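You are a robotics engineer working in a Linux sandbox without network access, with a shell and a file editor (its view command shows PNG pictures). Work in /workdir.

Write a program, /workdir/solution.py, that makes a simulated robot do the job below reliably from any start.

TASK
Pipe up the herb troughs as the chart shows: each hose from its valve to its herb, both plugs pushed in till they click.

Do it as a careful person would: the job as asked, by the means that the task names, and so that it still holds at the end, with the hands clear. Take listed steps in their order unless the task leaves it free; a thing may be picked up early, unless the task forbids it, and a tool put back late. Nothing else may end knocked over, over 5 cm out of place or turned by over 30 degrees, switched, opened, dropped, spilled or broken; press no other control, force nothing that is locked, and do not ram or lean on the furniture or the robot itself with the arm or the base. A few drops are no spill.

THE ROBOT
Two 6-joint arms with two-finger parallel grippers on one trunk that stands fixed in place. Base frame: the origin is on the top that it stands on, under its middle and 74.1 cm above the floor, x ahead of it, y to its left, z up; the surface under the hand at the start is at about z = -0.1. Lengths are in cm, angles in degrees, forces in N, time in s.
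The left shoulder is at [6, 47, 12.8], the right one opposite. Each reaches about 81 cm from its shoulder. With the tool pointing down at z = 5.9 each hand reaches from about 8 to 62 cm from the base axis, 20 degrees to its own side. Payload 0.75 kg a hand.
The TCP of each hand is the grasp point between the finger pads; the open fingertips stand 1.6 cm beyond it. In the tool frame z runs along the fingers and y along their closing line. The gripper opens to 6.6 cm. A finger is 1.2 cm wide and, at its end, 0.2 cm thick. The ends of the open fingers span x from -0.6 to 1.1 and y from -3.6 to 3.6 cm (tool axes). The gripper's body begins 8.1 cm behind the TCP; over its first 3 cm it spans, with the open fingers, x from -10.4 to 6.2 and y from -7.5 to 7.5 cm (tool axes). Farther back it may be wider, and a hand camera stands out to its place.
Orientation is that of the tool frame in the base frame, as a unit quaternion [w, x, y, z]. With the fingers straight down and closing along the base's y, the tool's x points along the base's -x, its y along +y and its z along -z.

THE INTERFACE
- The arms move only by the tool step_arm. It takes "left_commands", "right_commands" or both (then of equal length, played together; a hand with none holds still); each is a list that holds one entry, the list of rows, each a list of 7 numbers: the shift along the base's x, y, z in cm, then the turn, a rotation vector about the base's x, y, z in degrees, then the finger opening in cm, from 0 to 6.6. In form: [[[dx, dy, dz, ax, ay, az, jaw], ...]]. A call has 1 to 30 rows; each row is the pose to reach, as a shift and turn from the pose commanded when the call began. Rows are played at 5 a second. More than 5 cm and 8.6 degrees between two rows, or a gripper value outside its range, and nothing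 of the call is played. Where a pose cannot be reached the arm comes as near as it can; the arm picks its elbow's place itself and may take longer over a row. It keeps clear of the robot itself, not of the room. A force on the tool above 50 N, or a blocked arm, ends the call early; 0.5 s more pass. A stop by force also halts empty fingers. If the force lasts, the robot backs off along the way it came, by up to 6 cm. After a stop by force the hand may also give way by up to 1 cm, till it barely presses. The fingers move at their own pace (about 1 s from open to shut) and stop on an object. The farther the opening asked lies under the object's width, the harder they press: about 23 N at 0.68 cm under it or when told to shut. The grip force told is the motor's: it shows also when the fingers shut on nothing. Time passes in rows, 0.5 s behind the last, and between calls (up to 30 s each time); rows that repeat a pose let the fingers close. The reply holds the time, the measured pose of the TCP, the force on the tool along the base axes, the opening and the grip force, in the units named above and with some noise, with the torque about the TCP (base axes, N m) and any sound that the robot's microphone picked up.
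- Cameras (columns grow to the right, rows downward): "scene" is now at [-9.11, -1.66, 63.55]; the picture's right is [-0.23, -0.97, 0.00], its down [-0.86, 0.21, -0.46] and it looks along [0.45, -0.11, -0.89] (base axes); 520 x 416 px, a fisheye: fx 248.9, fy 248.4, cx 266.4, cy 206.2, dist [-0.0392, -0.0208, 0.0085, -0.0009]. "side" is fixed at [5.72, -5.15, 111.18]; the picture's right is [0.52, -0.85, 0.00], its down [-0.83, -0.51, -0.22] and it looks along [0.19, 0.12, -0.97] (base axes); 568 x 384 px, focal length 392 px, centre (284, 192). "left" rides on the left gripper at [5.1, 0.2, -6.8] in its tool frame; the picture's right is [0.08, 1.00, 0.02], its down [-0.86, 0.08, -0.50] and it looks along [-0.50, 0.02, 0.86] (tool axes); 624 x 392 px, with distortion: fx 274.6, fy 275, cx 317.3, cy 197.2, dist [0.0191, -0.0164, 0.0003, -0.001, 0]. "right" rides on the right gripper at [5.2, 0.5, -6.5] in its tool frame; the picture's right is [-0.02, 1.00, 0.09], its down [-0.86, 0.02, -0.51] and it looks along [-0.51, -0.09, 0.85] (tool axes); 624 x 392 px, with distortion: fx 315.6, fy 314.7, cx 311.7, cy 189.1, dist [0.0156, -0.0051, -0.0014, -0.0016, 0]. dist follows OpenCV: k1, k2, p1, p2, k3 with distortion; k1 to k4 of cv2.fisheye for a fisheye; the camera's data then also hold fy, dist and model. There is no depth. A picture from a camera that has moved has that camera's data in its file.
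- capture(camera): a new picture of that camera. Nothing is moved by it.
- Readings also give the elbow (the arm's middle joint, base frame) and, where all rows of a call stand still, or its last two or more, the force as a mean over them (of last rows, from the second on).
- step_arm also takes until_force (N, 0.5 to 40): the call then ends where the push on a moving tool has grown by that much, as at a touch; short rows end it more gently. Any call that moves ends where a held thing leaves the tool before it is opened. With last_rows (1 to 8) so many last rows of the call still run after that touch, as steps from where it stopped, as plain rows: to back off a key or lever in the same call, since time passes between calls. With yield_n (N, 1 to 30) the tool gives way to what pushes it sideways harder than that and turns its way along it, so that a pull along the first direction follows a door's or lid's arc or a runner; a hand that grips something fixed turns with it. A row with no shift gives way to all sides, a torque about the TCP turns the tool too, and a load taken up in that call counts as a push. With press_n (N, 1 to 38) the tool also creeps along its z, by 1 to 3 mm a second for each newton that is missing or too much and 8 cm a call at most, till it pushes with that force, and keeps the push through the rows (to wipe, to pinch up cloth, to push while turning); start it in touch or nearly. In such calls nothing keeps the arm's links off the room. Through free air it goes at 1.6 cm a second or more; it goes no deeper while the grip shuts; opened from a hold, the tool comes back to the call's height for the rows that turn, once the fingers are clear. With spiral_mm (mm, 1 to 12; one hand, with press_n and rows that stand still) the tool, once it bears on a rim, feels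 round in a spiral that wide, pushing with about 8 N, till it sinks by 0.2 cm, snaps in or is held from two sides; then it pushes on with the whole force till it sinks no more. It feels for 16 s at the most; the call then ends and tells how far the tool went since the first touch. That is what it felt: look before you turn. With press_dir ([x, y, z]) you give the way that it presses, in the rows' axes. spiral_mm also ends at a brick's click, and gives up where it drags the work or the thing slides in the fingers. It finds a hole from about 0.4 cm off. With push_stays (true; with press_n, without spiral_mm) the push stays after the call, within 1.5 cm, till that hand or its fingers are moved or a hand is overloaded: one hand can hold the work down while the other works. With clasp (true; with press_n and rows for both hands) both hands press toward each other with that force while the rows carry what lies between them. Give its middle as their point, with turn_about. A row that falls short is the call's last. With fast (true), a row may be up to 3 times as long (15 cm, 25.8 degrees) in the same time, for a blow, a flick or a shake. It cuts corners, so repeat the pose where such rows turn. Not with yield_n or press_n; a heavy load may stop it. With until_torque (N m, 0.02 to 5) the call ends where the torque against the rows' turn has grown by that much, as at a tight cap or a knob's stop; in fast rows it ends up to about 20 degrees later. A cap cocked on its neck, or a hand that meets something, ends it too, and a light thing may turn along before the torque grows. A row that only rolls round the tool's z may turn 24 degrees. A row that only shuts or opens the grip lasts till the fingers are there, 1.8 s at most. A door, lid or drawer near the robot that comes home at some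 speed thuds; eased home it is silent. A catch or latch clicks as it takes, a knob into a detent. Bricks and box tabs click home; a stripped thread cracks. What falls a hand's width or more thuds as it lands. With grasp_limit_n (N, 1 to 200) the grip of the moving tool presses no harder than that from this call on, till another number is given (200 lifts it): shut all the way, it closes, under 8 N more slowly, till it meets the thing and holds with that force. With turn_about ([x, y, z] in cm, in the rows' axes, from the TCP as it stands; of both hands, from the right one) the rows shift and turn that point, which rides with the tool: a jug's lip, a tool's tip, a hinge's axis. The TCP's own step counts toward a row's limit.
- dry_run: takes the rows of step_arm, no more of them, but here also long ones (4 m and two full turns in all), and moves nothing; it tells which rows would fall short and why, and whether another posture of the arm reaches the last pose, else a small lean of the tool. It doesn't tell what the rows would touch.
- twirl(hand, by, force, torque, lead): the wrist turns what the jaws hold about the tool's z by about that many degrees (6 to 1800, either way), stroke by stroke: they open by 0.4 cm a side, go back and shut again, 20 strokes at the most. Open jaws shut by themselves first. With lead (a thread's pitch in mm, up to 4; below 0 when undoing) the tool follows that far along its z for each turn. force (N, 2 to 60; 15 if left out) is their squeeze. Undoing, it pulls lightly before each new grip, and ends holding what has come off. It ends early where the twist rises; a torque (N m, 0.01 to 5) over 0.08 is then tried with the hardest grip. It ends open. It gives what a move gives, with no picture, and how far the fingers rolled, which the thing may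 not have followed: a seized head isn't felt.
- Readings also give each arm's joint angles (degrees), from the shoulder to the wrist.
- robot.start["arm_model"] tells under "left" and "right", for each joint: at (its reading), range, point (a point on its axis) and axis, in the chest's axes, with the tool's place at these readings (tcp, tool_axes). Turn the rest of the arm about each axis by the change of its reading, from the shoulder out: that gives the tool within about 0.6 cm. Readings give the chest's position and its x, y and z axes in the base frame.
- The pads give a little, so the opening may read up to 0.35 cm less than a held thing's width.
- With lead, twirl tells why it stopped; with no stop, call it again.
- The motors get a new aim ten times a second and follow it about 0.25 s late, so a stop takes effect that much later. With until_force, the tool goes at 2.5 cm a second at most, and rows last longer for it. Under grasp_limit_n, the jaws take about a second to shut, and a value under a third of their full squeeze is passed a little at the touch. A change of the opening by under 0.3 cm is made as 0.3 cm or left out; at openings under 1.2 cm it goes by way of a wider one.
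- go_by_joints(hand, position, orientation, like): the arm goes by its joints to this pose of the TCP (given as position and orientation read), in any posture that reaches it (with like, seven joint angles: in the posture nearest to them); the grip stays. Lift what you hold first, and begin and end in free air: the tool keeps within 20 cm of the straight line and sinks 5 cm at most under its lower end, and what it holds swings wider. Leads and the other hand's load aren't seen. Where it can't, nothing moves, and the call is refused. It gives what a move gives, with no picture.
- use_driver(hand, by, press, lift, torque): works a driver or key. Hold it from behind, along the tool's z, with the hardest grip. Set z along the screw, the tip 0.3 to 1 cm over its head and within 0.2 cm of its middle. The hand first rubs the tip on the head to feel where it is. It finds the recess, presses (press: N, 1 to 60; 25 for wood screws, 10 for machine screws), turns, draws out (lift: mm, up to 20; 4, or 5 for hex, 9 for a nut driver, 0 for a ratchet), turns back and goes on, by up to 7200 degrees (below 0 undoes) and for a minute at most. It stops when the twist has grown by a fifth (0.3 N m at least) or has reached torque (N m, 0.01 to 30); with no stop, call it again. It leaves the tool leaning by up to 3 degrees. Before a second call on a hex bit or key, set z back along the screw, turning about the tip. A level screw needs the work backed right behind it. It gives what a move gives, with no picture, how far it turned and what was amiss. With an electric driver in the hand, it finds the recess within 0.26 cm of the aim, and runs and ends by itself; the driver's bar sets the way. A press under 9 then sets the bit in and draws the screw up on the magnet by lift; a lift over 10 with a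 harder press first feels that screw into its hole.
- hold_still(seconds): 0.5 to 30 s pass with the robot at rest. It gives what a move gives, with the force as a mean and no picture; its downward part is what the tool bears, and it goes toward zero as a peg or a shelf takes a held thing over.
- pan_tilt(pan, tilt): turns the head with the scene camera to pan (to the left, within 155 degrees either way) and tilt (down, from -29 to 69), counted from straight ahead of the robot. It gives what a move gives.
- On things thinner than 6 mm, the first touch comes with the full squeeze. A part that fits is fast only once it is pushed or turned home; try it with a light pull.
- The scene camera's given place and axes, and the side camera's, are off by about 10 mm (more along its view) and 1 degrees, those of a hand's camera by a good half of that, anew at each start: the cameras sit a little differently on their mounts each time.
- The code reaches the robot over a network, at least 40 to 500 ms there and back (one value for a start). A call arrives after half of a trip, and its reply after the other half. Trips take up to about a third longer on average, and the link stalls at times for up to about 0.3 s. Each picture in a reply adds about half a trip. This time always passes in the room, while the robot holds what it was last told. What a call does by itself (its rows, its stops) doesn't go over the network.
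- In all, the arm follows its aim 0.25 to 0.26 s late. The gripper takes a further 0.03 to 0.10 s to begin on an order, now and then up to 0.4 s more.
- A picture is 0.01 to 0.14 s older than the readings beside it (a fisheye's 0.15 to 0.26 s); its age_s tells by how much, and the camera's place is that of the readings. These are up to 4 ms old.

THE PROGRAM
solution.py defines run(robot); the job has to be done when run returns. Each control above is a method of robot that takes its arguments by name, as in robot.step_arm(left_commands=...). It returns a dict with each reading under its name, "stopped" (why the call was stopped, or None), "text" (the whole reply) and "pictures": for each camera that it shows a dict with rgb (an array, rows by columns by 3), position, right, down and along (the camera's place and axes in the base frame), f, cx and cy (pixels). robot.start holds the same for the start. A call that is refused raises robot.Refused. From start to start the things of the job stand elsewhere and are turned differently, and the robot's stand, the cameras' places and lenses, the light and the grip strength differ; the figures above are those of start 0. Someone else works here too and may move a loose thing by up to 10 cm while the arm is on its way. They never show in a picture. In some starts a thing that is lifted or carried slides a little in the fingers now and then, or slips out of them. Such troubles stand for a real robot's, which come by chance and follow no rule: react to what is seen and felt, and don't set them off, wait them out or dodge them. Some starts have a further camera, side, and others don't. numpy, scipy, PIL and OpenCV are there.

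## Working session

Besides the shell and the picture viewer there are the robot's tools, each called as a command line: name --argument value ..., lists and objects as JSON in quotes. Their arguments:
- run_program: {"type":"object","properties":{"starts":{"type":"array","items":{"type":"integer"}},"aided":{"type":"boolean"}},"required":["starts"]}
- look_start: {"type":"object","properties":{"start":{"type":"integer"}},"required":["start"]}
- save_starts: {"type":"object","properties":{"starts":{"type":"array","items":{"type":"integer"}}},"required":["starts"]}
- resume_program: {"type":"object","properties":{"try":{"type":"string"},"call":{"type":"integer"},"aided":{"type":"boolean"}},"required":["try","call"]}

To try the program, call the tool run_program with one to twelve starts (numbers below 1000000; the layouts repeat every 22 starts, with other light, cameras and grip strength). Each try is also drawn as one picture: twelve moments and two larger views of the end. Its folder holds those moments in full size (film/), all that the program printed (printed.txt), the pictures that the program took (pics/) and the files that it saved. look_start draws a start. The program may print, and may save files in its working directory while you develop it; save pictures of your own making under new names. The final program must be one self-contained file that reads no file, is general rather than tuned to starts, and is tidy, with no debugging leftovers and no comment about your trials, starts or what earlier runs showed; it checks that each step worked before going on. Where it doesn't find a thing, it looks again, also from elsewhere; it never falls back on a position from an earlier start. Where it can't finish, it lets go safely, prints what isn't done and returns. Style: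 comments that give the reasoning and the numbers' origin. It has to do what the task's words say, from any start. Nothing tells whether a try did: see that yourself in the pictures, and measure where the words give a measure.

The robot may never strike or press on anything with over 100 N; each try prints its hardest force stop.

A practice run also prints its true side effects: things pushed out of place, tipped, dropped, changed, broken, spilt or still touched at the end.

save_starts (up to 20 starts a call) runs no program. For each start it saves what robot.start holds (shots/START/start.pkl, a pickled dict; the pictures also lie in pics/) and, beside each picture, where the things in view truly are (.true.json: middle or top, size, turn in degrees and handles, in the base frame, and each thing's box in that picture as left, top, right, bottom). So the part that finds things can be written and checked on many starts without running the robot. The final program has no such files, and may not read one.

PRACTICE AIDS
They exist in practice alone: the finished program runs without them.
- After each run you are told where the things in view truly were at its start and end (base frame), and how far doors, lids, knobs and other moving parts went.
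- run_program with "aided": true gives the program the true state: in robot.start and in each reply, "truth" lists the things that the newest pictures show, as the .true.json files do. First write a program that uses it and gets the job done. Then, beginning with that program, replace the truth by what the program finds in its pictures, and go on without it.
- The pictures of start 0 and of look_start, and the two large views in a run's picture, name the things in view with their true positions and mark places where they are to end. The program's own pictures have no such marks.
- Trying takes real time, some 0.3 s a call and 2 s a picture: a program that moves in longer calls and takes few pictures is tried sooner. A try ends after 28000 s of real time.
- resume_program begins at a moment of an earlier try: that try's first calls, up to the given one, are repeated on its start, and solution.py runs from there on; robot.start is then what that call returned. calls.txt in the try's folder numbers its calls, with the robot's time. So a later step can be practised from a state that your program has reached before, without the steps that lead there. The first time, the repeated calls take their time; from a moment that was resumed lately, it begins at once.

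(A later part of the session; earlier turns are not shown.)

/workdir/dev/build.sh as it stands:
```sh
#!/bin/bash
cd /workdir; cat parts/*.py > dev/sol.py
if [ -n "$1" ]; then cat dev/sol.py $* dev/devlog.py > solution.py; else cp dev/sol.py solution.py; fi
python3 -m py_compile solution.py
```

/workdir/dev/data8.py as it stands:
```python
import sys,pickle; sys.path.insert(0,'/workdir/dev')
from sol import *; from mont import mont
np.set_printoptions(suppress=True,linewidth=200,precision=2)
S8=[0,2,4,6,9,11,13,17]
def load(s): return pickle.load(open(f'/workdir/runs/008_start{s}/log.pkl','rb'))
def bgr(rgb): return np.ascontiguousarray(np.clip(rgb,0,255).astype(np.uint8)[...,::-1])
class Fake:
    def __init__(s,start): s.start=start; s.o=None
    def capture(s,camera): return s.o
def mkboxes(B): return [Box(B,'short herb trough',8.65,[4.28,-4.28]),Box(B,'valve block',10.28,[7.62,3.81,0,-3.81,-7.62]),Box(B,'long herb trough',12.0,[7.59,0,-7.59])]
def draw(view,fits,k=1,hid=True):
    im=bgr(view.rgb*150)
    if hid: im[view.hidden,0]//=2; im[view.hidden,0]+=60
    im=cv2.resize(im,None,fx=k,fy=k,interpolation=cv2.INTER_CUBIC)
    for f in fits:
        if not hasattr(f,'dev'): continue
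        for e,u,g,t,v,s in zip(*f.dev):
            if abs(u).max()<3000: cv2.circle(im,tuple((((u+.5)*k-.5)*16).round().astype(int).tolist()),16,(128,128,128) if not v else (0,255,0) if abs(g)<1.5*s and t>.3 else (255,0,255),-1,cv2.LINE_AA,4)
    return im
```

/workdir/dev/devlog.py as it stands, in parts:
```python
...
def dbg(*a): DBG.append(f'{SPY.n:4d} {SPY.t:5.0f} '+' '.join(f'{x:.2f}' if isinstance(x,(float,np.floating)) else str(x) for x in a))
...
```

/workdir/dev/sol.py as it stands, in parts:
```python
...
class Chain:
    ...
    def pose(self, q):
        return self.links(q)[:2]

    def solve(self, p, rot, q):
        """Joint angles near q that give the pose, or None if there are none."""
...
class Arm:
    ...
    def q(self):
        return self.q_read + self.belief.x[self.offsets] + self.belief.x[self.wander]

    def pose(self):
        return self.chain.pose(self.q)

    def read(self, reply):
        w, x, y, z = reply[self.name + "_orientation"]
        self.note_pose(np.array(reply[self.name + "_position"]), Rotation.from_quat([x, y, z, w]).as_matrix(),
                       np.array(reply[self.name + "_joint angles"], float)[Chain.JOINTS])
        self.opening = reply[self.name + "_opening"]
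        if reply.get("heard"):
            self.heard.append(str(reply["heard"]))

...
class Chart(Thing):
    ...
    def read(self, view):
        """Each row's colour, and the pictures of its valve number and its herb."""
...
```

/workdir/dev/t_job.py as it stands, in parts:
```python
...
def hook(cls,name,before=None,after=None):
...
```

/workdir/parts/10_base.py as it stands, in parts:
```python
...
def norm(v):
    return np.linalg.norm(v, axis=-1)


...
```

```bash
cd /workdir && cat dev/t_job.py dev/devlog.py dev/aid.py dev/d.sh dev/sum.py dev/ins.py dev/tr.py dev/pic.py dev/replay.py dev/mv.py dev/b.sh; ls runs | tail -12
```

```text
# ---- dev hooks
OV=None
def hook(cls,name,before=None,after=None):
    f=getattr(cls,name)
    def g(*a,**k):
        if before: before(*a,**k)
        r=f(*a,**k)
        if after:
            try: after(r,*a,**k)
            except Exception as e: dbg('hookerr',name,repr(e))
        return r
    setattr(cls,name,g)
def perr(P):
    if not t_plugs(P.colour): return ''
    at,ax=P.frame(); tp,td=t_near(P.colour,at); ax=square_up(ax)
    return f'err {(at-tp)@ax} yaw {wrap(yaw_of(ax[:,0])-yaw_of(td)):.0f} pitch {pitch_of(ax[:,0]):.0f}/{pitch_of(td):.0f}'
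def berr(b):
    t_boxes(); k=b.name[0]
    if k not in TB: return ''
    return f'err {np.r_[b.frame()[0]-TB[k]["c"],b.yaw-TB[k]["yaw"]]} size {b.belief.size:.3f}/{TB[k]["s"]:.3f}'
def a_accept(r,fit,*a,**k):
    th=fit.thing; name=getattr(th,'name',type(th).__name__)
    extra=perr(th) if isinstance(th,Plug) else berr(th) if isinstance(th,Box) else ''
    if isinstance(th,Plug) and th.arm: extra=f'held {th.belief.x[th.pose]} '+extra
    dbg('      fit',f'p{SPY.pic}',name,'ok' if r else 'NO',f'{fit.met:.2f}/{fit.seen:.0f} z{norm(fit.z):.1f}',extra)
    if OV: OV(fit)
hook(Fit,'accept',after=a_accept)
hook(Job,'pick',before=lambda j,arm,t,*a,**k:dbg('PICK',arm.name,j.plug.colour,j.belief.x[j.plug.pose],*a,t),after=lambda r,j,arm,*a,**k:dbg('  picked',arm.opening,j.belief.x[j.plug.pose]))
hook(Job,'connect',before=lambda j,arm,e:dbg(' CONNECT',e,e.y))
hook(Job,'work_in',before=lambda j,arm,e,roll,*a,**k:dbg('  work_in roll',roll),after=lambda r,*a,**k:dbg('  work_in ->',r))
hook(Job,'twist',before=lambda j,arm,pose,angles,push:angles[0]>5 and dbg('    twist',angles,float(push)))
hook(Job,'lay_down',before=lambda *a,**k:dbg(' LAY DOWN'))
hook(Job,'survey',before=lambda j,arm,b:dbg('SURVEY',arm.name,b.name))
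hook(Job,'prepare',after=lambda r,j:dbg('ENDS',[(e.colour[0],e.box.name[0],e.y) for e in j.ends]))
hook(Job,'candidates',after=lambda r,j:dbg('CANDS',' '.join(f'{o[0].colour[0]}{o[0].box.name[0]}({o[1][0]:.0f},{o[1][1]:.0f},{o[2]:.0f})' for o in r)))
def a_sight(r,j,arm,end,*a,**k):
    s=''; t_boxes(); key=end.box.name[0]
    if key in TB and t_plugs(j.plug.colour):
        tp,td=t_near(j.plug.colour,j.plug.frame()[0]); so,yaw=t_socket(key,end.y)
        fresh=any(t['name'][0]==key and t['name'] in NOM for t in SPY.truth)
        s=f'true {(tp+td*TIP*TB[key]["s"]-so)@turn([0,0,yaw])} yaw {wrap(yaw_of(td)-yaw):.0f} pitch {pitch_of(td):.0f}'+('' if fresh else ' (stale)')
    dbg('    sight',r[1],'' if r[0] else 'unseen',s)
hook(Job,'sight_socket',after=a_sight)
def test(robot):
    if _run: return _run(robot)
    j=Job(robot); j.prepare(); j.work(); dbg('LEFT',[str(e) for e in j.ends if not e.done])


# ---- dev logging
import pickle as _pk, time as _tm, traceback as _tb
np.set_printoptions(suppress=True,linewidth=200,precision=2)
LOG=[]; DBG=[]
def dbg(*a): DBG.append(f'{SPY.n:4d} {SPY.t:5.0f} '+' '.join(f'{x:.2f}' if isinstance(x,(float,np.floating)) else str(x) for x in a))
class Spy:
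    def __init__(s,r):
        s.r=r; s.start=r.start; s.Refused=r.Refused; s.truth=r.start.get('truth',[]); s.n=0; s.t=0; s.pic=0
    def __getattr__(s,k):
        def f(**kw):
            s.n+=1
            try: o=getattr(s.r,k)(**kw)
            except s.Refused as e:
                LOG.append(dict(n=s.n,call=k,kw=kw,refused=str(e))); dbg('REFUSED',k,e); raise
            s.truth=o.get('truth',s.truth); s.t=o.get('time',s.t)
            keep={a:b for a,b in o.items() if a not in('text','pictures')}
            if k=='capture':
                s.pic+=1; keep['pic']=s.pic; keep['pictures']={c:{a:b for a,b in p.items() if a!='rgb'} for c,p in o['pictures'].items()}
            if o.get('stopped'): dbg('STOPPED',o['stopped'])
            if o.get('heard'): dbg('   heard',o['heard'])
            LOG.append(dict(n=s.n,call=k,kw=kw,o=keep)); return o
        return f
_print=print
def print(*a): dbg('PRINT',*a)
_run=globals().get('run')
def run(robot):
    global SPY
    SPY=Spy(robot); t0=_tm.process_time()
    try: test(SPY)
    except Exception: dbg(_tb.format_exc()); _print('EXC')
    dbg('END cpu',_tm.process_time()-t0,'pics',SPY.pic)
    if not getattr(robot,'replay',0)==1:
        _pk.dump(dict(start=dict(robot.start),log=LOG),open('log.pkl','wb')); open('dbg.txt','w').write('\n'.join(DBG)+'\n'); _print(' '*3000)
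NOM={'short herb trough':17.3,'long herb trough':24.0,'valve block':20.57}
def t_plugs(colour,truth=None):
    return [(np.array(t['centre']),heading(t['yaw']+90,t['tilt']-90)) for t in (truth or SPY.truth) if t['name']==colour+' hose plug']
def t_near(colour,p,truth=None): return min(t_plugs(colour,truth),key=lambda t:norm(t[0]-p))
TB={}
def t_boxes():
    for t in SPY.truth:
        if t['name'] in NOM: TB[t['name'][0]]=dict(c=np.r_[t['centre'][:2],t['foot_top_z'][0]],yaw=wrap(t['yaw']+90),s=t['size'][0]/NOM[t['name']],tilt=t['tilt'])
    return TB
def t_socket(k,u):
    b=TB[k]; return b['c']+b['s']*turn([0,0,b['yaw']])@[-FACE,u,SOCKET_Z],b['yaw']
#!/bin/bash
# d.sh START from to [pattern to drop]
d=$(ls -d /workdir/runs/*_start$1 | tail -1)
awk -v a=$2 -v b=$3 '$1>=a && $1<=b' $d/dbg.txt | grep -v -E "${4:-XXXX}" | sed -E 's/^ *([0-9]+) +[0-9]+ /\1 /; s/ +/ /g; s/ size [0-9.\/]+//; s/\[ /[/g; s/([^0-9])0\./\1./g; s/ fit//; s/ trough| block//; s/pitch/p/; s/yaw/y/' | cut -c1-150
"""sum.py RUNNO: short summary of each start of a run"""
import sys,glob,re
for d in sorted(glob.glob(f'/workdir/runs/{int(sys.argv[1]):03d}_start*'),key=lambda d:int(d.split('start')[-1])):
    L=open(d+'/dbg.txt').read().split('\n'); s=int(d.split('start')[-1])
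    ok=sum('work_in -> True' in l for l in L); no=sum('work_in -> False' in l for l in L)
    print(f'== {s} (L{s%22}) in {ok} miss {no} picks',sum(' PICK' in l for l in L),[l for l in L if 'END cpu' in l][0][:10])
    last=None
    for k,l in enumerate(L):
        if 'PRINT' in l or 'STOPPED' in l or 'REFUSED' in l or 'LEFT [\'' in l or 'hookerr' in l or re.match(r'\S*(Error|Setback)',l) or 'heard' in l and 'snap' not in l or 'CHECK' in l:
            if l[10:]!=last: print('  ',l[:4],l[10:150].replace('PRINT ','').replace('the ','') if l[:4].strip().isdigit() else l[:150])
            last=l[10:]
"""ins.py RUNNO: one line per insertion try"""
import sys,glob,re,numpy as np
def vec(s): return np.array(s.split(),float)
for d in sorted(glob.glob(f'/workdir/runs/{int(sys.argv[1]):03d}_start*'),key=lambda d:int(d.split('start')[-1])):
    if sys.argv[2:] and d.split('start')[-1] not in sys.argv[2:]: continue
    print(d[-8:]); cur=None
    for l in open(d+'/dbg.txt'):
        w=l.split()
        if ' PICK' in l: arm=w[3][0]+w[-1]
        if 'CONNECT' in l: name=w[4][0]+w[8][0]
        if 'work_in roll' in l: F=0; cur=[]; head=f'{w[0]} {name} {arm} r{w[4]}'
        if ' twist ' in l: F=w[-1][:-1]
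        if ' sight ' in l and cur is not None:
            m=re.findall(r'\[([^\]]*)\]',l); b=vec(m[0]) if 'None' not in l else None; t=vec(m[-1]) if 'true' in l and 'stale' not in l else None
            cur.append((b,t,l.split('pitch')[-1].split()[0] if 'pitch' in l else ''))
        if cur is not None and ('work_in ->' in l or 'PRINT' in l):
            b,t,_=cur[min(3,len(cur)-1)] if cur else (None,None,0)
            f=lambda v:'-' if v is None else ','.join(f'{10*x:.0f}' for x in v)
            print(' ',head,'bel',f(b),'true',f(t),'|',' '.join((f'{10*t[0]:.0f}' if t is not None else f'~{10*b[0]:.0f}' if b is not None else '?') for b,t,p in cur[4:]),'F',F,'p',cur[-1][2] if cur else '',w[-1]); cur=None
"""tr.py START from to box y colour arm: truth during an insertion"""
import sys; sys.path.insert(0,'/workdir/dev')
from replay import *; from sol import *
d=rundir(sys.argv[1]); a,b=map(int,sys.argv[2:4]); key=sys.argv[4]; u=float(sys.argv[5]); col=sys.argv[6]; arm=sys.argv[7]
class S: pass
SPY=S(); exec(open('/workdir/dev/aid.py').read())
L=pickle.load(open(d+'/log.pkl','rb'))['log']; s0=None
for e in L[:b]:
    o=e.get('o',{})
    if 'truth' in o: SPY.truth=o['truth']; t_boxes()
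    if e['n']<a: continue
    if e['call']=='step_arm': F=np.array(o.get(arm+'_mean force',o[arm+'_contact_force'])); P=np.array(o[arm+'_position']); q=o[arm+'_joint angles']; g=o[arm+'_gripper_force']
    if e['call']=='capture':
        so,yaw=t_socket(key,u); R=turn([0,0,yaw]); tp,td=t_near(col,so)
        if s0 is None: s0=so,yaw,P; print(q,g)
        print(e['n'],'tip',(tp+td*TIP*TB[key]['s']-so)@R,f'y{wrap(yaw_of(td)-yaw):.0f} p{pitch_of(td):.0f} box',((so-s0[0])@R).round(1),yaw-s0[1],TB[key]['tilt'],'F',(F@R).round(0))
"""pic.py START scale cols pic[:x0,y0,x1,y1]..."""
import sys; sys.path.insert(0,'/workdir/dev')
from replay import *
d=rundir(sys.argv[1]); files=sorted([f for f in glob.glob(d+'/pics/*.png') if '/000_' not in f],key=lambda f:int(f.split('/')[-1].split('_')[0]))
ims=[]
for a in sys.argv[4:]:
    im=cv2.imread(files[int(a.split(':')[0])-1 if a[0]!='-' else int(a.split(':')[0])])
    if ':' in a: x0,y0,x1,y1=map(int,a.split(':')[1].split(',')); im=im[y0:y1,x0:x1]
    ims.append(im)
mont(ims,'/workdir/view/a.png',int(sys.argv[3]),float(sys.argv[2]),sys.argv[4:])
"""replay.py RUN [new] pics... : replays a run (own solution.py, or the current with 'new'), draws fits of the pics into view/a.png"""
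import sys,pickle,glob,importlib.util,cv2,numpy as np
sys.path.insert(0,'/workdir/dev')
from data8 import draw; from mont import mont
def rundir(r): return glob.glob(f'/workdir/runs/{r}')[0] if 'start' in r else sorted(glob.glob(f'/workdir/runs/*_start{r}'))[-1]
class Done(BaseException): pass
class Replay:
    replay=1
    class Refused(Exception): pass
    def __init__(s,d,last=1e9):
        D=pickle.load(open(d+'/log.pkl','rb')); s.start=D['start']; s.log=D['log']; s.k=0; s.d=d; s.last=last
        s.files=sorted([f for f in glob.glob(d+'/pics/*.png') if '/000_' not in f],key=lambda f:int(f.split('/')[-1].split('_')[0]))
    def __getattr__(s,k):
        def f(**kw):
            if s.k>=len(s.log): raise Done()
            e=s.log[s.k]; s.k+=1
            if e['call']!=k: print('diverged at',s.k,k,e['call']); raise Done()
            if 'refused' in e: raise s.Refused(e['refused'])
            o=e['o']
            if k=='capture':
                if o['pic']>s.last: raise Done()
                for c,p in o['pictures'].items(): p['rgb']=cv2.imread(s.files[o['pic']-1])[...,::-1].copy()
            return o
        return f
def module(path):
    sp=importlib.util.spec_from_file_location('m',path); m=importlib.util.module_from_spec(sp); sp.loader.exec_module(m); return m
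if __name__=='__main__':
    d=rundir(sys.argv[1]); new='new' in sys.argv; pics=[int(a) for a in sys.argv[2:] if a.isdigit()]
    m=module('/workdir/solution.py' if new else d+'/solution.py'); got={}
    def ov(fit):
        if m.SPY.pic in pics: got.setdefault(m.SPY.pic,[]).append(fit)
    m.OV=ov
    try: m.run(Replay(d,max(pics) if pics else 1e9))
    except Done: pass
    open('/workdir/view/dbg.txt','w').write('\n'.join(m.DBG)+'\n')
    if got: mont([draw(f[0].view,f) for f in got.values()],'/workdir/view/a.png',min(2,len(got)) if len(got)<5 else 3,1.0,[str(k) for k in got])
"""mv.py START: true moves of boxes"""
import sys; sys.path.insert(0,'/workdir/dev')
from replay import *
for r in sys.argv[1:]:
    last={}; print(r)
    for e in pickle.load(open(rundir(r)+'/log.pkl','rb'))['log']:
        for t in e.get('o',{}).get('truth',[]):
            if t['name'] in('short herb trough','long herb trough','valve block'):
                v=np.r_[t['centre'][:2],t['yaw']+90]; k=t['name'][0]
                if k in last and (abs(v-last[k][0])>[.7,.7,4]).any(): print('  ',k,last[k][1],last[k][0],'->',e['n'],v)
                last[k]=v,e['n']
#!/bin/bash
/workdir/dev/build.sh dev/aid.py dev/t_job.py
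021_start24
021_start26
021_start28
021_start31
022_start24
022_start31
023_start22
023_start28
023_start31
023_start33
023_start35
023_start39
```

```bash
cd /workdir && python3 dev/sum.py 023; python3 dev/ins.py 023
```

```text
== 22 (L0) in 7 miss 27 picks 20 1492  2555
    168  orange plug at long trough: fingers did not shut on plug alone
    263  blue plug at valve block: plug has slid in fingers
    283  STOPPED stopped in row 5 (right hand): force on tool passed its limit at 50 N (readings are from after stop); commanded
    283  white plug at valve block: right arm stopped in row 5 (right hand): force on tool passed its limit at 50 N (r
    358  orange plug at long trough: plug has slid in fingers
    612  blue plug at valve block: plug did not click
    621  red plug at valve block: plug cannot be taken as it lies
    727  blue plug at valve block: plug did not click
   1483  orange plug at long trough: plug cannot be taken as it lies
   1491  red plug at valve block: plug cannot be taken as it lies
   1492  LEFT ['red plug at valve block', 'blue plug at valve block', 'orange plug at long trough']
== 28 (L6) in 9 miss 0 picks 13  626  1176
    266  orange plug at valve block: it has to be laid down another way first
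    430  blue plug at valve block: plug is not to be seen in fingers
    551  yellow plug at long trough: plug has moved
    572  yellow plug at long trough: it has to be laid down another way first
    581  yellow plug at long trough: plug is not where it was seen
    626  LEFT ['yellow plug at long trough']
== 31 (L9) in 6 miss 10 picks 25 1044  1474
    188  blue plug at short trough: fingers did not shut on plug alone
    310  red plug at valve block: plug has moved
    330  blue plug at short trough: fingers did not shut on plug alone
    355  red plug at short trough: plug sits badly in fingers
    380  red plug at short trough: fingers did not shut on plug alone
    403  red plug at valve block: fingers did not shut on plug alone
    426  red plug at short trough: fingers did not shut on plug alone
    520  red plug at valve block: plug has slid in fingers
    637  red plug at short trough: fingers did not shut on plug alone
    725  red plug at short trough: plug did not click
    752  red plug at valve block: plug sits badly in fingers
    776  blue plug at short trough: fingers did not shut on plug alone
    799  red plug at valve block: fingers did not shut on plug alone
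    822  blue plug at short trough: fingers did not shut on plug alone
    898  red plug at short trough: plug has slid in fingers
    926  red plug at valve block: plug sits badly in fingers
   1037  red plug at short trough: plug did not click
   1044  LEFT ['red plug at valve block', 'blue plug at valve block', 'red plug at short trough', 'blue plug at shor
== 33 (L11) in 10 miss 4 picks 14  698  1082
    182  blue plug at short trough: plug did not click
    598  yellow plug at valve block: it has to be laid down another way first
== 35 (L13) in 7 miss 0 picks 10  468   708
    220  yellow plug at valve block: fingers did not shut on plug alone
    396  blue plug at short trough: fingers did not shut on plug alone
   Valu ValueError: cannot reshape array of size 0 into shape (0,newaxis,2)
== 39 (L17) in 6 miss 4 picks 24  874  1291
    130  orange plug at long trough: plug did not click
    349  red plug at short trough: plug has slid in fingers
    374  red plug at short trough: plug is not to be seen in fingers
    492  white plug at valve block: it has to be laid down another way first
    519  white plug at valve block: fingers did not shut on plug alone
    543  yellow plug at valve block: it has to be laid down another way first
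    568  red plug at valve block: it has to be laid down another way first
    593  yellow plug at valve block: it has to be laid down another way first
    617  orange plug at long trough: it has to be laid down another way first
    644  red plug at valve block: it has to be laid down another way first
    694  white plug at valve block: it has to be laid down another way first
    700     heard thud
    718  yellow plug at valve block: it has to be laid down another way first
    744  orange plug at valve block: it has to be laid down another way first
    848  orange plug at valve block: plug cannot be taken as it lies
    868  yellow plug at valve block: it has to be laid down another way first
    874  LEFT ['red plug at valve block', 'yellow plug at valve block', 'white plug at valve block', 'orange plug at the
_start22
  66 yl r35 r0 bel -6,1,1 true -6,1,-0 | 3 4 5 5 6 7 F 2.5 p 0 True
  114 yv r28 r30 bel -8,1,1 true -8,2,1 | 2 3 4 4 5 5 6 7 F 5.5 p 0 True
  192 bs l35 r-10 bel -8,-0,1 true -8,-0,0 | 2 1 3 4 4 4 5 5 6 6 F 7.5 p 0 True
  255 bv l35 r0 bel -9,-1,-0 true -56,0,2 |  F 0 p 4 fingers
  307 ov r35 r0 bel -6,0,-1 true -7,0,-2 | 1 2 4 4 5 6 7 8 F 3.5 p 0 True
  388 wv l35 r0 bel -7,-0,1 true -6,-0,0 | 2 4 5 6 8 F 2.5 p 0 True
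  437 wl r28 r0 bel -6,0,-0 true -6,-0,-2 | 2 4 5 6 7 8 F 2.5 p 1 True
  486 rs l28 r-10 bel -7,2,1 true -7,1,0 | 2 4 5 6 7 8 F 2.5 p 1 True
  539 bv l35 r0 bel -8,0,-1 true -56,1,2 | -52 -52 -51 -51 -51 -50 -50 F 5.5 p 6 False
  567 bv l35 r0 bel -7,0,2 true -57,0,6 | -50 -51 -51 -51 -51 -51 -51 F 6.5 p 7 False
  594 bv l35 r0 bel -8,1,-1 true -58,-0,3 | -52 -52 -52 F 2.5 p 7 False
  647 bv l35 r0 bel -8,3,0 true -58,2,4 | -51 -52 -52 -51 -51 -51 -51 F 6.5 p 6 False
  675 bv l35 r0 bel -7,-0,-1 true -56,-1,3 | -52 -52 -52 -52 -51 -50 -50 F 6.5 p 6 False
  701 bv l35 r0 bel -8,-0,-0 true -58,-0,4 | -51 -52 -51 -51 -51 -51 -51 F 6.5 p 6 False
  754 bv l35 r0 bel -7,1,1 true -57,-0,5 | -51 -52 -52 -52 -51 -51 -51 F 6.5 p 8 False
  780 bv l35 r0 bel -8,1,-1 true -57,1,3 | -51 -51 F 0 p 7 False
  796 bv l35 r0 bel -7,2,0 true -57,1,4 | -50 -51 -51 -51 -50 -50 -50 F 6.5 p 6 False
  854 bv l35 r0 bel -8,-1,-0 true -57,-2,4 | -51 -51 -51 -51 -50 -51 -51 F 6.5 p 6 False
  881 bv l35 r0 bel -8,1,-1 true -58,-0,3 | -51 -51 -51 -51 -51 -50 -50 F 6.5 p 6 False
  909 bv l35 r0 bel -7,0,2 true -58,-1,6 | -51 -52 -52 -51 -50 -50 -50 F 5.5 p 5 False
  963 bv l35 r0 bel -7,1,-2 true -56,0,1 | -50 -51 -51 -52 -52 -51 -51 F 5.5 p 5 False
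  990 bv l35 r0 bel -6,2,0 true -56,1,4 | -52 -52 -52 -51 -52 -50 -50 F 6.5 p 6 False
  1018 bv l35 r0 bel -7,-0,-0 true -58,-1,4 | -50 -51 -51 -51 -50 -49 -49 F 6.5 p 6 False
  1074 bv l35 r0 bel -8,1,-0 true -58,0,3 | -50 -51 -51 -50 -50 -50 -50 F 5.5 p 12 False
  1102 bv l35 r0 bel -8,1,2 true -59,-0,6 | -51 -51 -51 -51 -51 -50 -50 F 6.5 p 6 False
  1130 bv l35 r0 bel -7,-0,-2 true -57,-1,2 | -51 -52 -51 -51 -51 -50 -50 F 6.5 p 5 False
  1183 bv l35 r0 bel -8,3,-1 true -58,2,3 | -50 -51 -51 -50 -50 -50 F 5.5 p 11 False
  1207 bv l35 r0 bel -8,-1,-1 true -58,-1,3 | -51 -51 -51 -52 -51 -51 -51 F 6.5 p 5 False
  1233 bv l35 r0 bel -8,1,-1 true -59,1,3 | -51 -52 -51 -51 -49 -50 -50 F 5.5 p 9 False
  1287 bv l35 r0 bel -7,-0,2 true -57,-1,6 | -50 -52 -51 -51 -50 -50 -50 F 6.5 p 6 False
  1313 bv l35 r0 bel -8,1,-3 true -57,-0,1 | -51 -51 -50 -51 -50 -51 -51 F 6.5 p 5 False
  1339 bv l35 r0 bel -7,2,-1 true -56,1,3 | -50 -52 -52 -51 -51 -50 -50 F 6.5 p 5 False
  1392 bv l35 r0 bel -6,-1,0 true -56,-2,4 | -51 -51 -51 -51 -50 -50 -50 F 6.5 p 6 False
  1420 bv l35 r0 bel -8,2,0 true -57,1,4 | -51 -51 -50 -50 -50 -50 -50 F 6.5 p 5 False
  1448 bv l35 r0 bel -8,-0,1 true -56,-0,5 | -50 -52 -51 -51 -51 -51 -51 F 5.5 p 5 False
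_start28
  67 yv l35 r0 bel -6,-1,1 true -6,-0,-0 | 4 4 5 6 6 7 F 2.5 p 1 True
  114 wl r28 r10 bel -7,-0,-1 true -6,0,-2 | 2 4 5 5 6 7 8 F 3.5 p 0 True
  167 wv r28 r10 bel -7,-1,-1 true -7,-1,-1 | 2 4 6 6 7 F 2.5 p 1 True
  212 ol r35 r0 bel -7,0,-0 true -7,-0,-2 | 2 4 5 6 6 6 8 9 F 2.5 p 1 True
  291 rv l35 r0 bel -7,1,-0 true -6,0,-2 | 3 4 5 6 7 8 F 3.5 p 0 True
  340 rs l35 r0 bel -7,-1,0 true -7,0,-2 | 3 5 6 8 F 2.5 p 0 True
  383 bs l35 r0 bel -7,-0,-0 true -6,1,-1 | 4 6 6 8 F 2.5 p 1 True
  454 ov r35 r0 bel -8,-0,0 true -7,-1,-1 | 3 5 6 8 9 F 2.5 p 1 True
  504 bv l42 r0 bel -7,-0,-1 true -6,-1,-2 | 4 5 6 7 7 8 8 F 2.5 p 0 True
_start31
  65 yv l35 r-30 bel -7,-0,0 true -8,0,-1 | 2 4 4 4 4 4 4 3 3 4 3 4 4 4 4 5 4 4 4 4 4 3 F -3.0 p 13 True
  145 yl r28 r0 bel -8,-0,-0 true -8,-1,-2 | 4 5 8 F 2.5 p 0 True
  212 wl r28 r0 bel -7,1,0 true -6,1,-1 | 3 5 6 F 2.5 p -1 True
  255 wv r28 r0 bel -7,-0,0 true -7,-0,-1 | 3 5 6 8 F 2.5 p 2 True
  454 rv l42 r-20 bel -11,-3,2 true -12,-3,1 | -1 -1 F 0 p 1 False
  472 rv l42 r-20 bel -6,-1,1 true -6,-1,1 | 2 5 4 6 5 4 5 5 4 4 3 3 -2 F -3.0 p 2 False
  512 rv l42 r-20 bel -5,-3,3 true -6,-3,2 |  F 0 p 2 fingers
  545 ov r28 r0 bel -6,1,1 true -7,0,-1 | 2 5 6 6 7 9 F 2.5 p 0 True
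  594 ol r28 r0 bel -6,1,0 true -7,0,-2 | 4 6 F 2.5 p 1 True
  665 rs l35 r0 bel -3,-2,2 true -2,-2,1 | -1 -1 F 0 p 3 False
  683 rs l35 r0 bel -4,-4,5 true -4,-4,4 | 0 -4 -5 -5 F 1.5 p 0 False
  705 rs l35 r0 bel -8,-3,0 true -8,-2,-2 | 0 -6 -6 F 1.5 p 0 False
  850 rs l35 r0 bel -8,-4,-0 true -8,-4,-2 | -0 -0 F 0 p 3 False
  868 rs l35 r0 bel -5,-3,3 true -5,-3,3 | -0 -1 -2 -2 F 1.5 p -13 False
  890 rs l35 r0 bel -6,-3,1 true -6,-3,-0 |  F 0 p -1 fingers
  981 rs l35 r0 bel -10,-3,2 true -9,-3,1 | -3 -3 F 0 p 2 False
  999 rs l35 r0 bel -7,-4,5 true -7,-5,4 | -1 -1 F 0 p 2 False
  1017 rs l35 r0 bel -6,-3,0 true -6,-2,-0 | -1 -3 -3 F 1.5 p 1 False
_start33
  67 wv l35 r0 bel -7,0,-0 true -7,0,-1 | 3 4 6 6 7 8 F 2.5 p 3 True
  114 bs l21 r0 bel -7,-0,0 true -6,-0,-1 | 4 6 6 F 2.5 p 1 False
  132 bs l21 r0 bel -8,0,1 true -7,-1,-0 | 4 6 8 8 6 F -3.0 p 0 False
  154 bs l21 r0 bel -8,0,-2 true -7,-1,-3 | 3 5 6 7 8 8 6 F -3.0 p 1 False
  206 wl r35 r10 bel -8,-0,-0 true -7,-1,-2 | 2 4 5 5 6 6 7 F 3.5 p 2 True
  257 bv l35 r0 bel -7,-0,-0 true -6,1,-1 | 4 5 6 7 8 F 2.5 p 1 True
  303 ov r35 r10 bel -7,0,0 true -6,0,-1 | 2 4 5 6 7 8 F 3.5 p 1 True
  351 ol r35 r0 bel -9,-4,0 true -8,-4,-1 | -1 -1 F 0 p 0 False
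  369 ol r35 r0 bel -9,-2,2 true -8,-4,-0 | 3 5 6 7 8 9 F 2.5 p 1 True
  418 bs l35 r10 bel -7,2,0 true -6,2,-1 | 5 6 8 F 2.5 p 1 True
  459 rs l35 r10 bel -7,1,-0 true -6,0,-1 | 3 5 6 7 8 9 F 2.5 p 0 True
  508 rv l42 r20 bel -7,0,0 true -8,0,-1 | 2 4 5 7 8 F 2.5 p -2 True
  557 yl r28 r0 bel -7,-0,-0 true -9,0,-2 | 2 4 5 7 F 2.5 p 1 True
  670 yv l49 r10 bel -8,1,-0 true -6,1,0 | 4 5 7 7 8 F 2.5 p 1 True
_start35
  69 wv r35 r0 bel -7,0,-0 true -6,0,-2 | 1 4 5 6 6 7 8 F 3.5 p 2 True
  120 wl r35 r10 bel -7,0,-0 true -6,1,-2 | 4 4 6 6 7 8 F 3.5 p 2 True
  170 yl r35 r20 bel -7,-1,1 true -7,-0,-1 | 3 5 5 6 8 8 F 2.5 p 0 True
  243 rs l35 r10 bel -7,1,-0 true -8,2,-0 | 3 4 5 6 7 F 2.5 p 1 True
  292 rv l35 r0 bel -8,-0,-0 true -7,0,-1 | 2 4 5 6 6 7 8 F 3.5 p 2 True
  346 bv l35 r0 bel -6,1,1 true -5,2,-0 | 3 5 6 6 7 8 8 F 2.5 p 1 True
  420 bs l28 r10 bel -6,-0,2 true -5,0,1 | 4 5 5 6 7 8 F 3.5 p 1 True
_start39
  66 ol r28 r-10 bel -7,-0,0 true -7,-1,-0 | -1 -1 F 0 p -2 False
  84 ol r28 r-10 bel -6,1,3 true -6,-0,2 | -1 -1 -1 -1 -1 -1 -1 F 6.5 p -2 False
  112 ol r28 r-10 bel -6,-0,-1 true -5,-1,-2 | -1 -1 F 0 p -1 False
  155 bv l28 r10 bel -7,-1,-1 true -7,0,-1 | 2 5 6 F 2.5 p -4 True
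  198 bs l28 r0 bel -7,-0,1 true -6,-1,1 | 3 4 4 5 6 8 F 3.5 p -1 True
  249 yl r35 r0 bel -7,-1,0 true -8,-2,-1 | 2 2 2 2 4 5 5 F 6.5 p -1 True
  300 wl r35 r-10 bel -7,1,-0 true -6,-0,-1 | 3 3 3 4 6 F 3.5 p -1 True
  444 rs l28 r0 bel -7,-0,1 true -6,0,-0 | 4 4 6 7 8 F 3.5 p 1 True
  768 ol r28 r-10 bel -7,1,-0 true -8,-0,-1 | -2 -2 F 0 p -2 False
  786 ol r28 r-10 bel -7,-2,-1 true -6,-3,-1 | 3 4 5 5 6 7 F 3.5 p -2 True
```

```bash
cd /workdir && dev/d.sh 22 232 286
```

```text
232 p86 short ok .76/70 z.6 err [.08 .17 -.04 1.73]
232 CANDS bv(24,24,-110) wv(31,-4,90) ov(33,-25,-30) ol(24,-40,-30) wl(29,-6,10) rs(41,48,20) rv(44,41,40)
234 p87 Plug ok .72/74 z1.1 err [.26 -.31 -.29] y -179 p 1/-2
234 PICK left blue [24.08 23.54 .45 -291.04 1.15] .00 1.00 35
236 p88 Plug ok .74/62 z1.9 err [.3 -.24 -.01] y -180 p -4/-2
238 p89 Plug ok .74/62 z1.0 err [.24 -.2 .11] y -179 p -4/-2
240 p90 Plug ok .72/61 z.8 err [.21 -.17 .16] y -179 p -4/-2
245 p91 Plug ok .73/60 z.4 err [.18 -.16 .19] y -179 p -5/-2
247 p92 Plug ok .70/61 z.3 err [.18 -.16 .19] y -179 p -4/-2
249 p93 Plug ok .70/61 z.2 err [.17 -.15 .19] y -179 p -4/-2
252 p94 Plug ok .77/62 z2.0 held [.36 -.01 1.37 .79 -26.13] err [.08 -.24 -.02] y -178 p 4/-2
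253 picked 1.25 [.36 -.01 1.37 .79 -26.13]
253 CONNECT the blue plug at the valve .00
255 p95 Plug ok .79/62 z.5 held [.32 .01 1.43 .62 -24.88] err [.47 .12 -.09] y -178 p 1/2
255 p95 valve ok .94/119 z.9 err [.43 .19 . .22]
255 sight [-4.04 .46 3.45] true [-8.7 .57 3.46] y 179 p 2
255 work_in roll 0
257 p96 Plug NO .74/62 z.3 held [.31 .01 1.43 .61 -24.89] err [.49 .19 .02] y -179 p -0/3
257 p96 Plug ok .74/62 z.3 held [.25 .01 1.51 .58 -24.1 ] err [.58 .19 -.03] y -179 p 1/3
257 p96 valve ok .95/57 z.5 err [.44 .18 . .31]
257 sight [-3.47 -.03 .12] true [-8.22 .09 .3 ] y 179 p 3
259 p97 Plug ok .76/62 z.1 held [.24 .01 1.53 .52 -23.9 ] err [.62 .16 -.01] y -179 p 0/4
259 p97 valve ok .88/72 z.3 err [.44 .18 . .31]
259 sight [-2.38 -.11 .12] true [-7.15 .02 .34] y 179 p 4
261 p98 Plug NO .71/62 z.1 held [.24 .01 1.53 .51 -23.9 ] err [.57 .19 .01] y -179 p -0/4
261 p98 Plug ok .69/61 z.2 held [.24 .01 1.53 -.03 -23.91] err [.57 .2 .01] y -179 p -0/4
261 p98 valve ok .89/97 z.2 err [.44 .17 . .32]
261 sight [-1.5 -.01 .04] true [-6.23 .1 .24] y 179 p 4
263 p99 Plug NO .73/62 z.1 held [.24 .01 1.53 -.03 -23.91] err [.56 .22 -.02] y -179 p -1/4
263 p99 Plug ok .70/61 z.1 held [.24 .01 1.53 -.08 -23.87] err [.56 .22 -.02] y -179 p -1/4
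263 p99 valve ok .87/109 z.4 err [.46 .16 . .31]
263 sight [-.87 -.06 -. ] true [-5.57 . .24] y 179 p 4
263 PRINT the blue plug at the valve: the plug has slid in the fingers
263 LAY DOWN
271 p100 short ok .71/70 z.4 err [.18 .01 -. .61]
271 CANDS bv(33,13,-160) wv(33,-4,-10) ov(33,-25,-30) ol(24,-40,-30) wl(29,-6,10) rs(41,48,20) rv(45,41,40)
273 p101 Plug ok .86/72 z.7 err [.51 .22 -.07] y 1 p 3/5
273 PICK right white [31.84 -4.07 .75 -10.05 3.08] 2.50 4.75 35
275 p102 Plug ok .80/64 z.9 err [.46 .22 .02] y 1 p 5/5
277 p103 Plug ok .93/28 z.3 err [.44 .18 .05] y 1 p 5/5
279 p104 Plug NO .69/13 z.2 err [.53 .2 .04] y 1 p 5/5
279 p104 Plug ok .48/58 z4.3 err [.23 -1.98 .11] y 3 p 4/5
283 STOPPED stopped in row 5 (right hand): the force on the tool passed its limit at 50 N (the readings are from after the stop); the commanded pose i
283 PRINT the white plug at the valve: the right arm stopped in row 5 (right hand): the force on the tool passed its limit at 50 N (the readings are f
286 p105 short ok .80/70 z.5 err [.13 .15 .02 2.11]
286 CANDS bv(33,13,-160) ov(33,-25,-30) ol(24,-40,-30) wl(29,-9,0) wv(31,-4,-10) rs(42,48,20) rv(45,41,40)
```

```bash
cd /workdir && timeout 550 python3 dev/replay.py 22 87 89 95 101 103 104
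```

```text
(no output)
```

View /workdir/view/a.png

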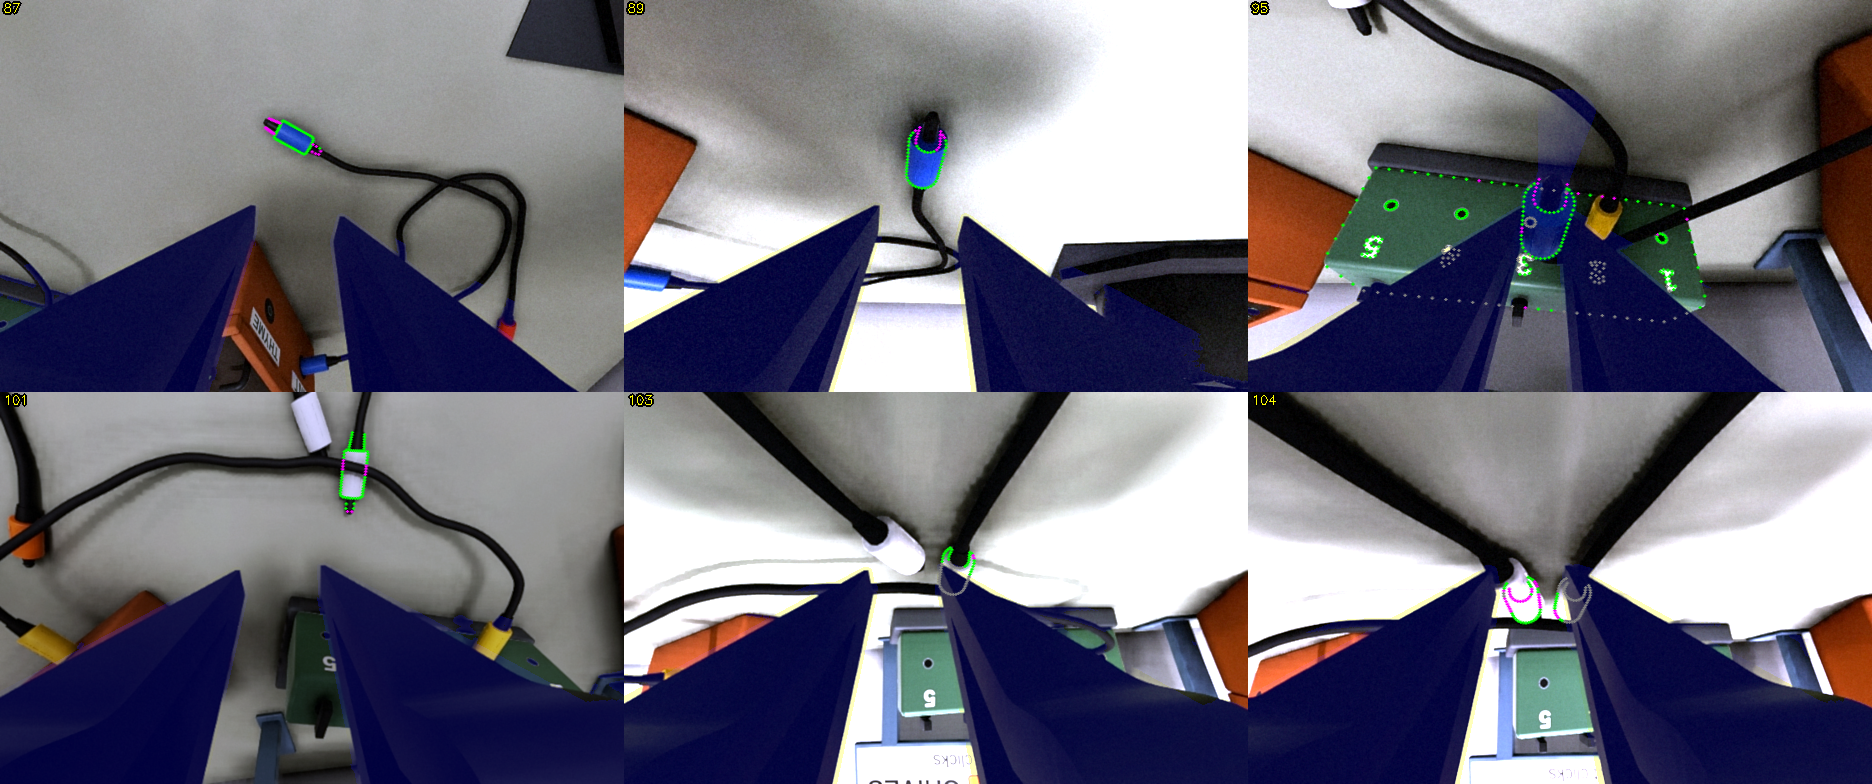

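```bash
cd /workdir && python3 - <<'E'
s=open('dev/t_job.py').read()
s=s.replace("def test(robot):","""def a_move(r,arm,p,rot,*a,**k):
    at,ax=arm.pose(); q=arm.chain.solve(p,rot,arm.q)
    if norm(at-p)>MOVE_TOL and k.get('push') is None: dbg('     moveerr',arm.name[0],at-p,'dq',arm.q-q,'q',arm.q.round(0))
MOVE_TOL=float(__import__('os').environ.get('MOVE_TOL',0.6))
hook(Arm,'move',after=a_move)
def test(robot):""")
open('dev/t_job.py','w').write(s)
E
dev/b.sh; (MOVE_TOL=0.3 timeout 550 python3 dev/replay.py 22 new 105; grep moveerr view/dbg.txt | sed -E 's/ +/ /g' | tail -22)
```

```text
 155 242 moveerr r [-1.36 0.49 1.59] dq [ 4.5 -3.49 -2.07 5.13 5.87 -2.73] q [ 84. -16. 156. -46. 72. 141.]
 157 244 moveerr r [-2.27 0.74 3.71] dq [ 8.53 -9.08 -3.48 10.41 12.39 -7.68] q [ 85. -16. 157. -46. 73. 142.]
 159 245 moveerr r [-2.84 0.36 4.39] dq [ 10.28 -10.49 -3.81 12.77 15.56 -8.74] q [ 86. -17. 156. -44. 75. 141.]
 160 247 moveerr r [-3.19 -0.14 4.78] dq [ 11.21 -11.78 -3.61 13.94 17.48 -9.57] q [ 87. -18. 157. -43. 77. 141.]
 161 249 moveerr r [-3.71 -0.73 5.44] dq [ 12.89 -12.68 -3.83 15.58 20.89 -9.63] q [ 89. -19. 156. -41. 80. 141.]
 172 272 moveerr r [ 2.56 -6.11 -2.69] dq [-11.07 7.2 -1.48 -3.42 3. -5.32] q [ 11. -14. 101. -7. 93. 16.]
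 174 276 moveerr l [0.2 0.22 0.13] dq [-0.55 -0.13 -0.1 0.19 0.38 -1.02] q [ 59. 2. 103. 0. 74. 58.]
 231 376 moveerr r [ 1.53 -4.97 -3.01] dq [-9.62 5.55 0.54 -1.66 2.55 -4.13] q [ 12. -16. 103. -5. 92. 17.]
 254 408 moveerr l [0. 0.26 0.24] dq [-0.15 -0.51 0.34 0.15 0.23 0.56] q [ 61. 27. 81. -22. 54. 54.]
 264 423 moveerr l [ 0.1 -0.16 -0.34] dq [ 0.05 0.79 -0.58 -0.21 0.22 -0.32] q [ 68. 23. 88. -24. 59. 70.]
 269 434 moveerr l [-0.07 0.18 0.31] dq [-0.04 -0.54 -0.08 -0.37 0.02 -0.04] q [ 22. -22. 102. -4. 90. 21.]
 270 436 moveerr r [ 1.72 -3.87 -2.09] dq [-8.62 4.54 -0.32 -0.06 1.55 -3.26] q [ 13. -17. 102. -4. 91. 18.]
 272 441 moveerr r [ 1.71 -3.39 -2.17] dq [-4.55 -1.74 7.08 1.61 -2.89 0.69] q [54. 27. 73. 2. 83. 60.]
 274 444 moveerr r [ 0.45 -2.38 -1.69] dq [-2.22 -4. 8.81 1.52 -7.23 -0.89] q [ 79. 23. 94. -38. 66. 104.]
 276 446 moveerr r [-0.18 -2.27 -1.96] dq [-1.17 -2.96 8.52 -0.13 -6.77 -0.13] q [ 78. 28. 96. -44. 61. 109.]
 278 448 moveerr r [-1.12 -1.75 -1.17] dq [ 0.15 -3.34 7.75 -0.17 -5.67 -0.63] q [ 78. 30. 97. -45. 59. 110.]
 280 450 moveerr r [-0.75 -1.61 -1.61] dq [-0.4 -1.8 5.94 0.1 -5.05 -1.01] q [ 77. 27. 103. -46. 55. 110.]
 281 452 moveerr r [-0.76 -1.67 -1.62] dq [-0.1 -1.72 6.23 -0.89 -4.84 0.13] q [ 78. 27. 103. -47. 56. 111.]
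 282 454 moveerr r [-0.78 -1.7 -1.6 ] dq [-0.01 -1.11 5.09 0.01 -3.19 0.17] q [ 78. 27. 102. -46. 57. 111.]
 284 457 moveerr r [-0.68 1.14 -2.7 ] dq [ 2.52 5.32 -0.92 -5.07 -0.37 8.93] q [ 84. 29. 101. -48. 62. 119.]
 285 461 moveerr r [ 2.14 0.57 -2.59] dq [ 1.78 7.16 -1.56 -3.41 0.12 9.31] q [ 24. -14. 101. -7. 90. 31.]
 287 464 moveerr r [ 0.74 -0.01 -3.4 ] dq [ 0.33 6.39 -0.85 -2.02 -0.41 7.54] q [ 40. 5. 108. -2. 73. 47.]
```

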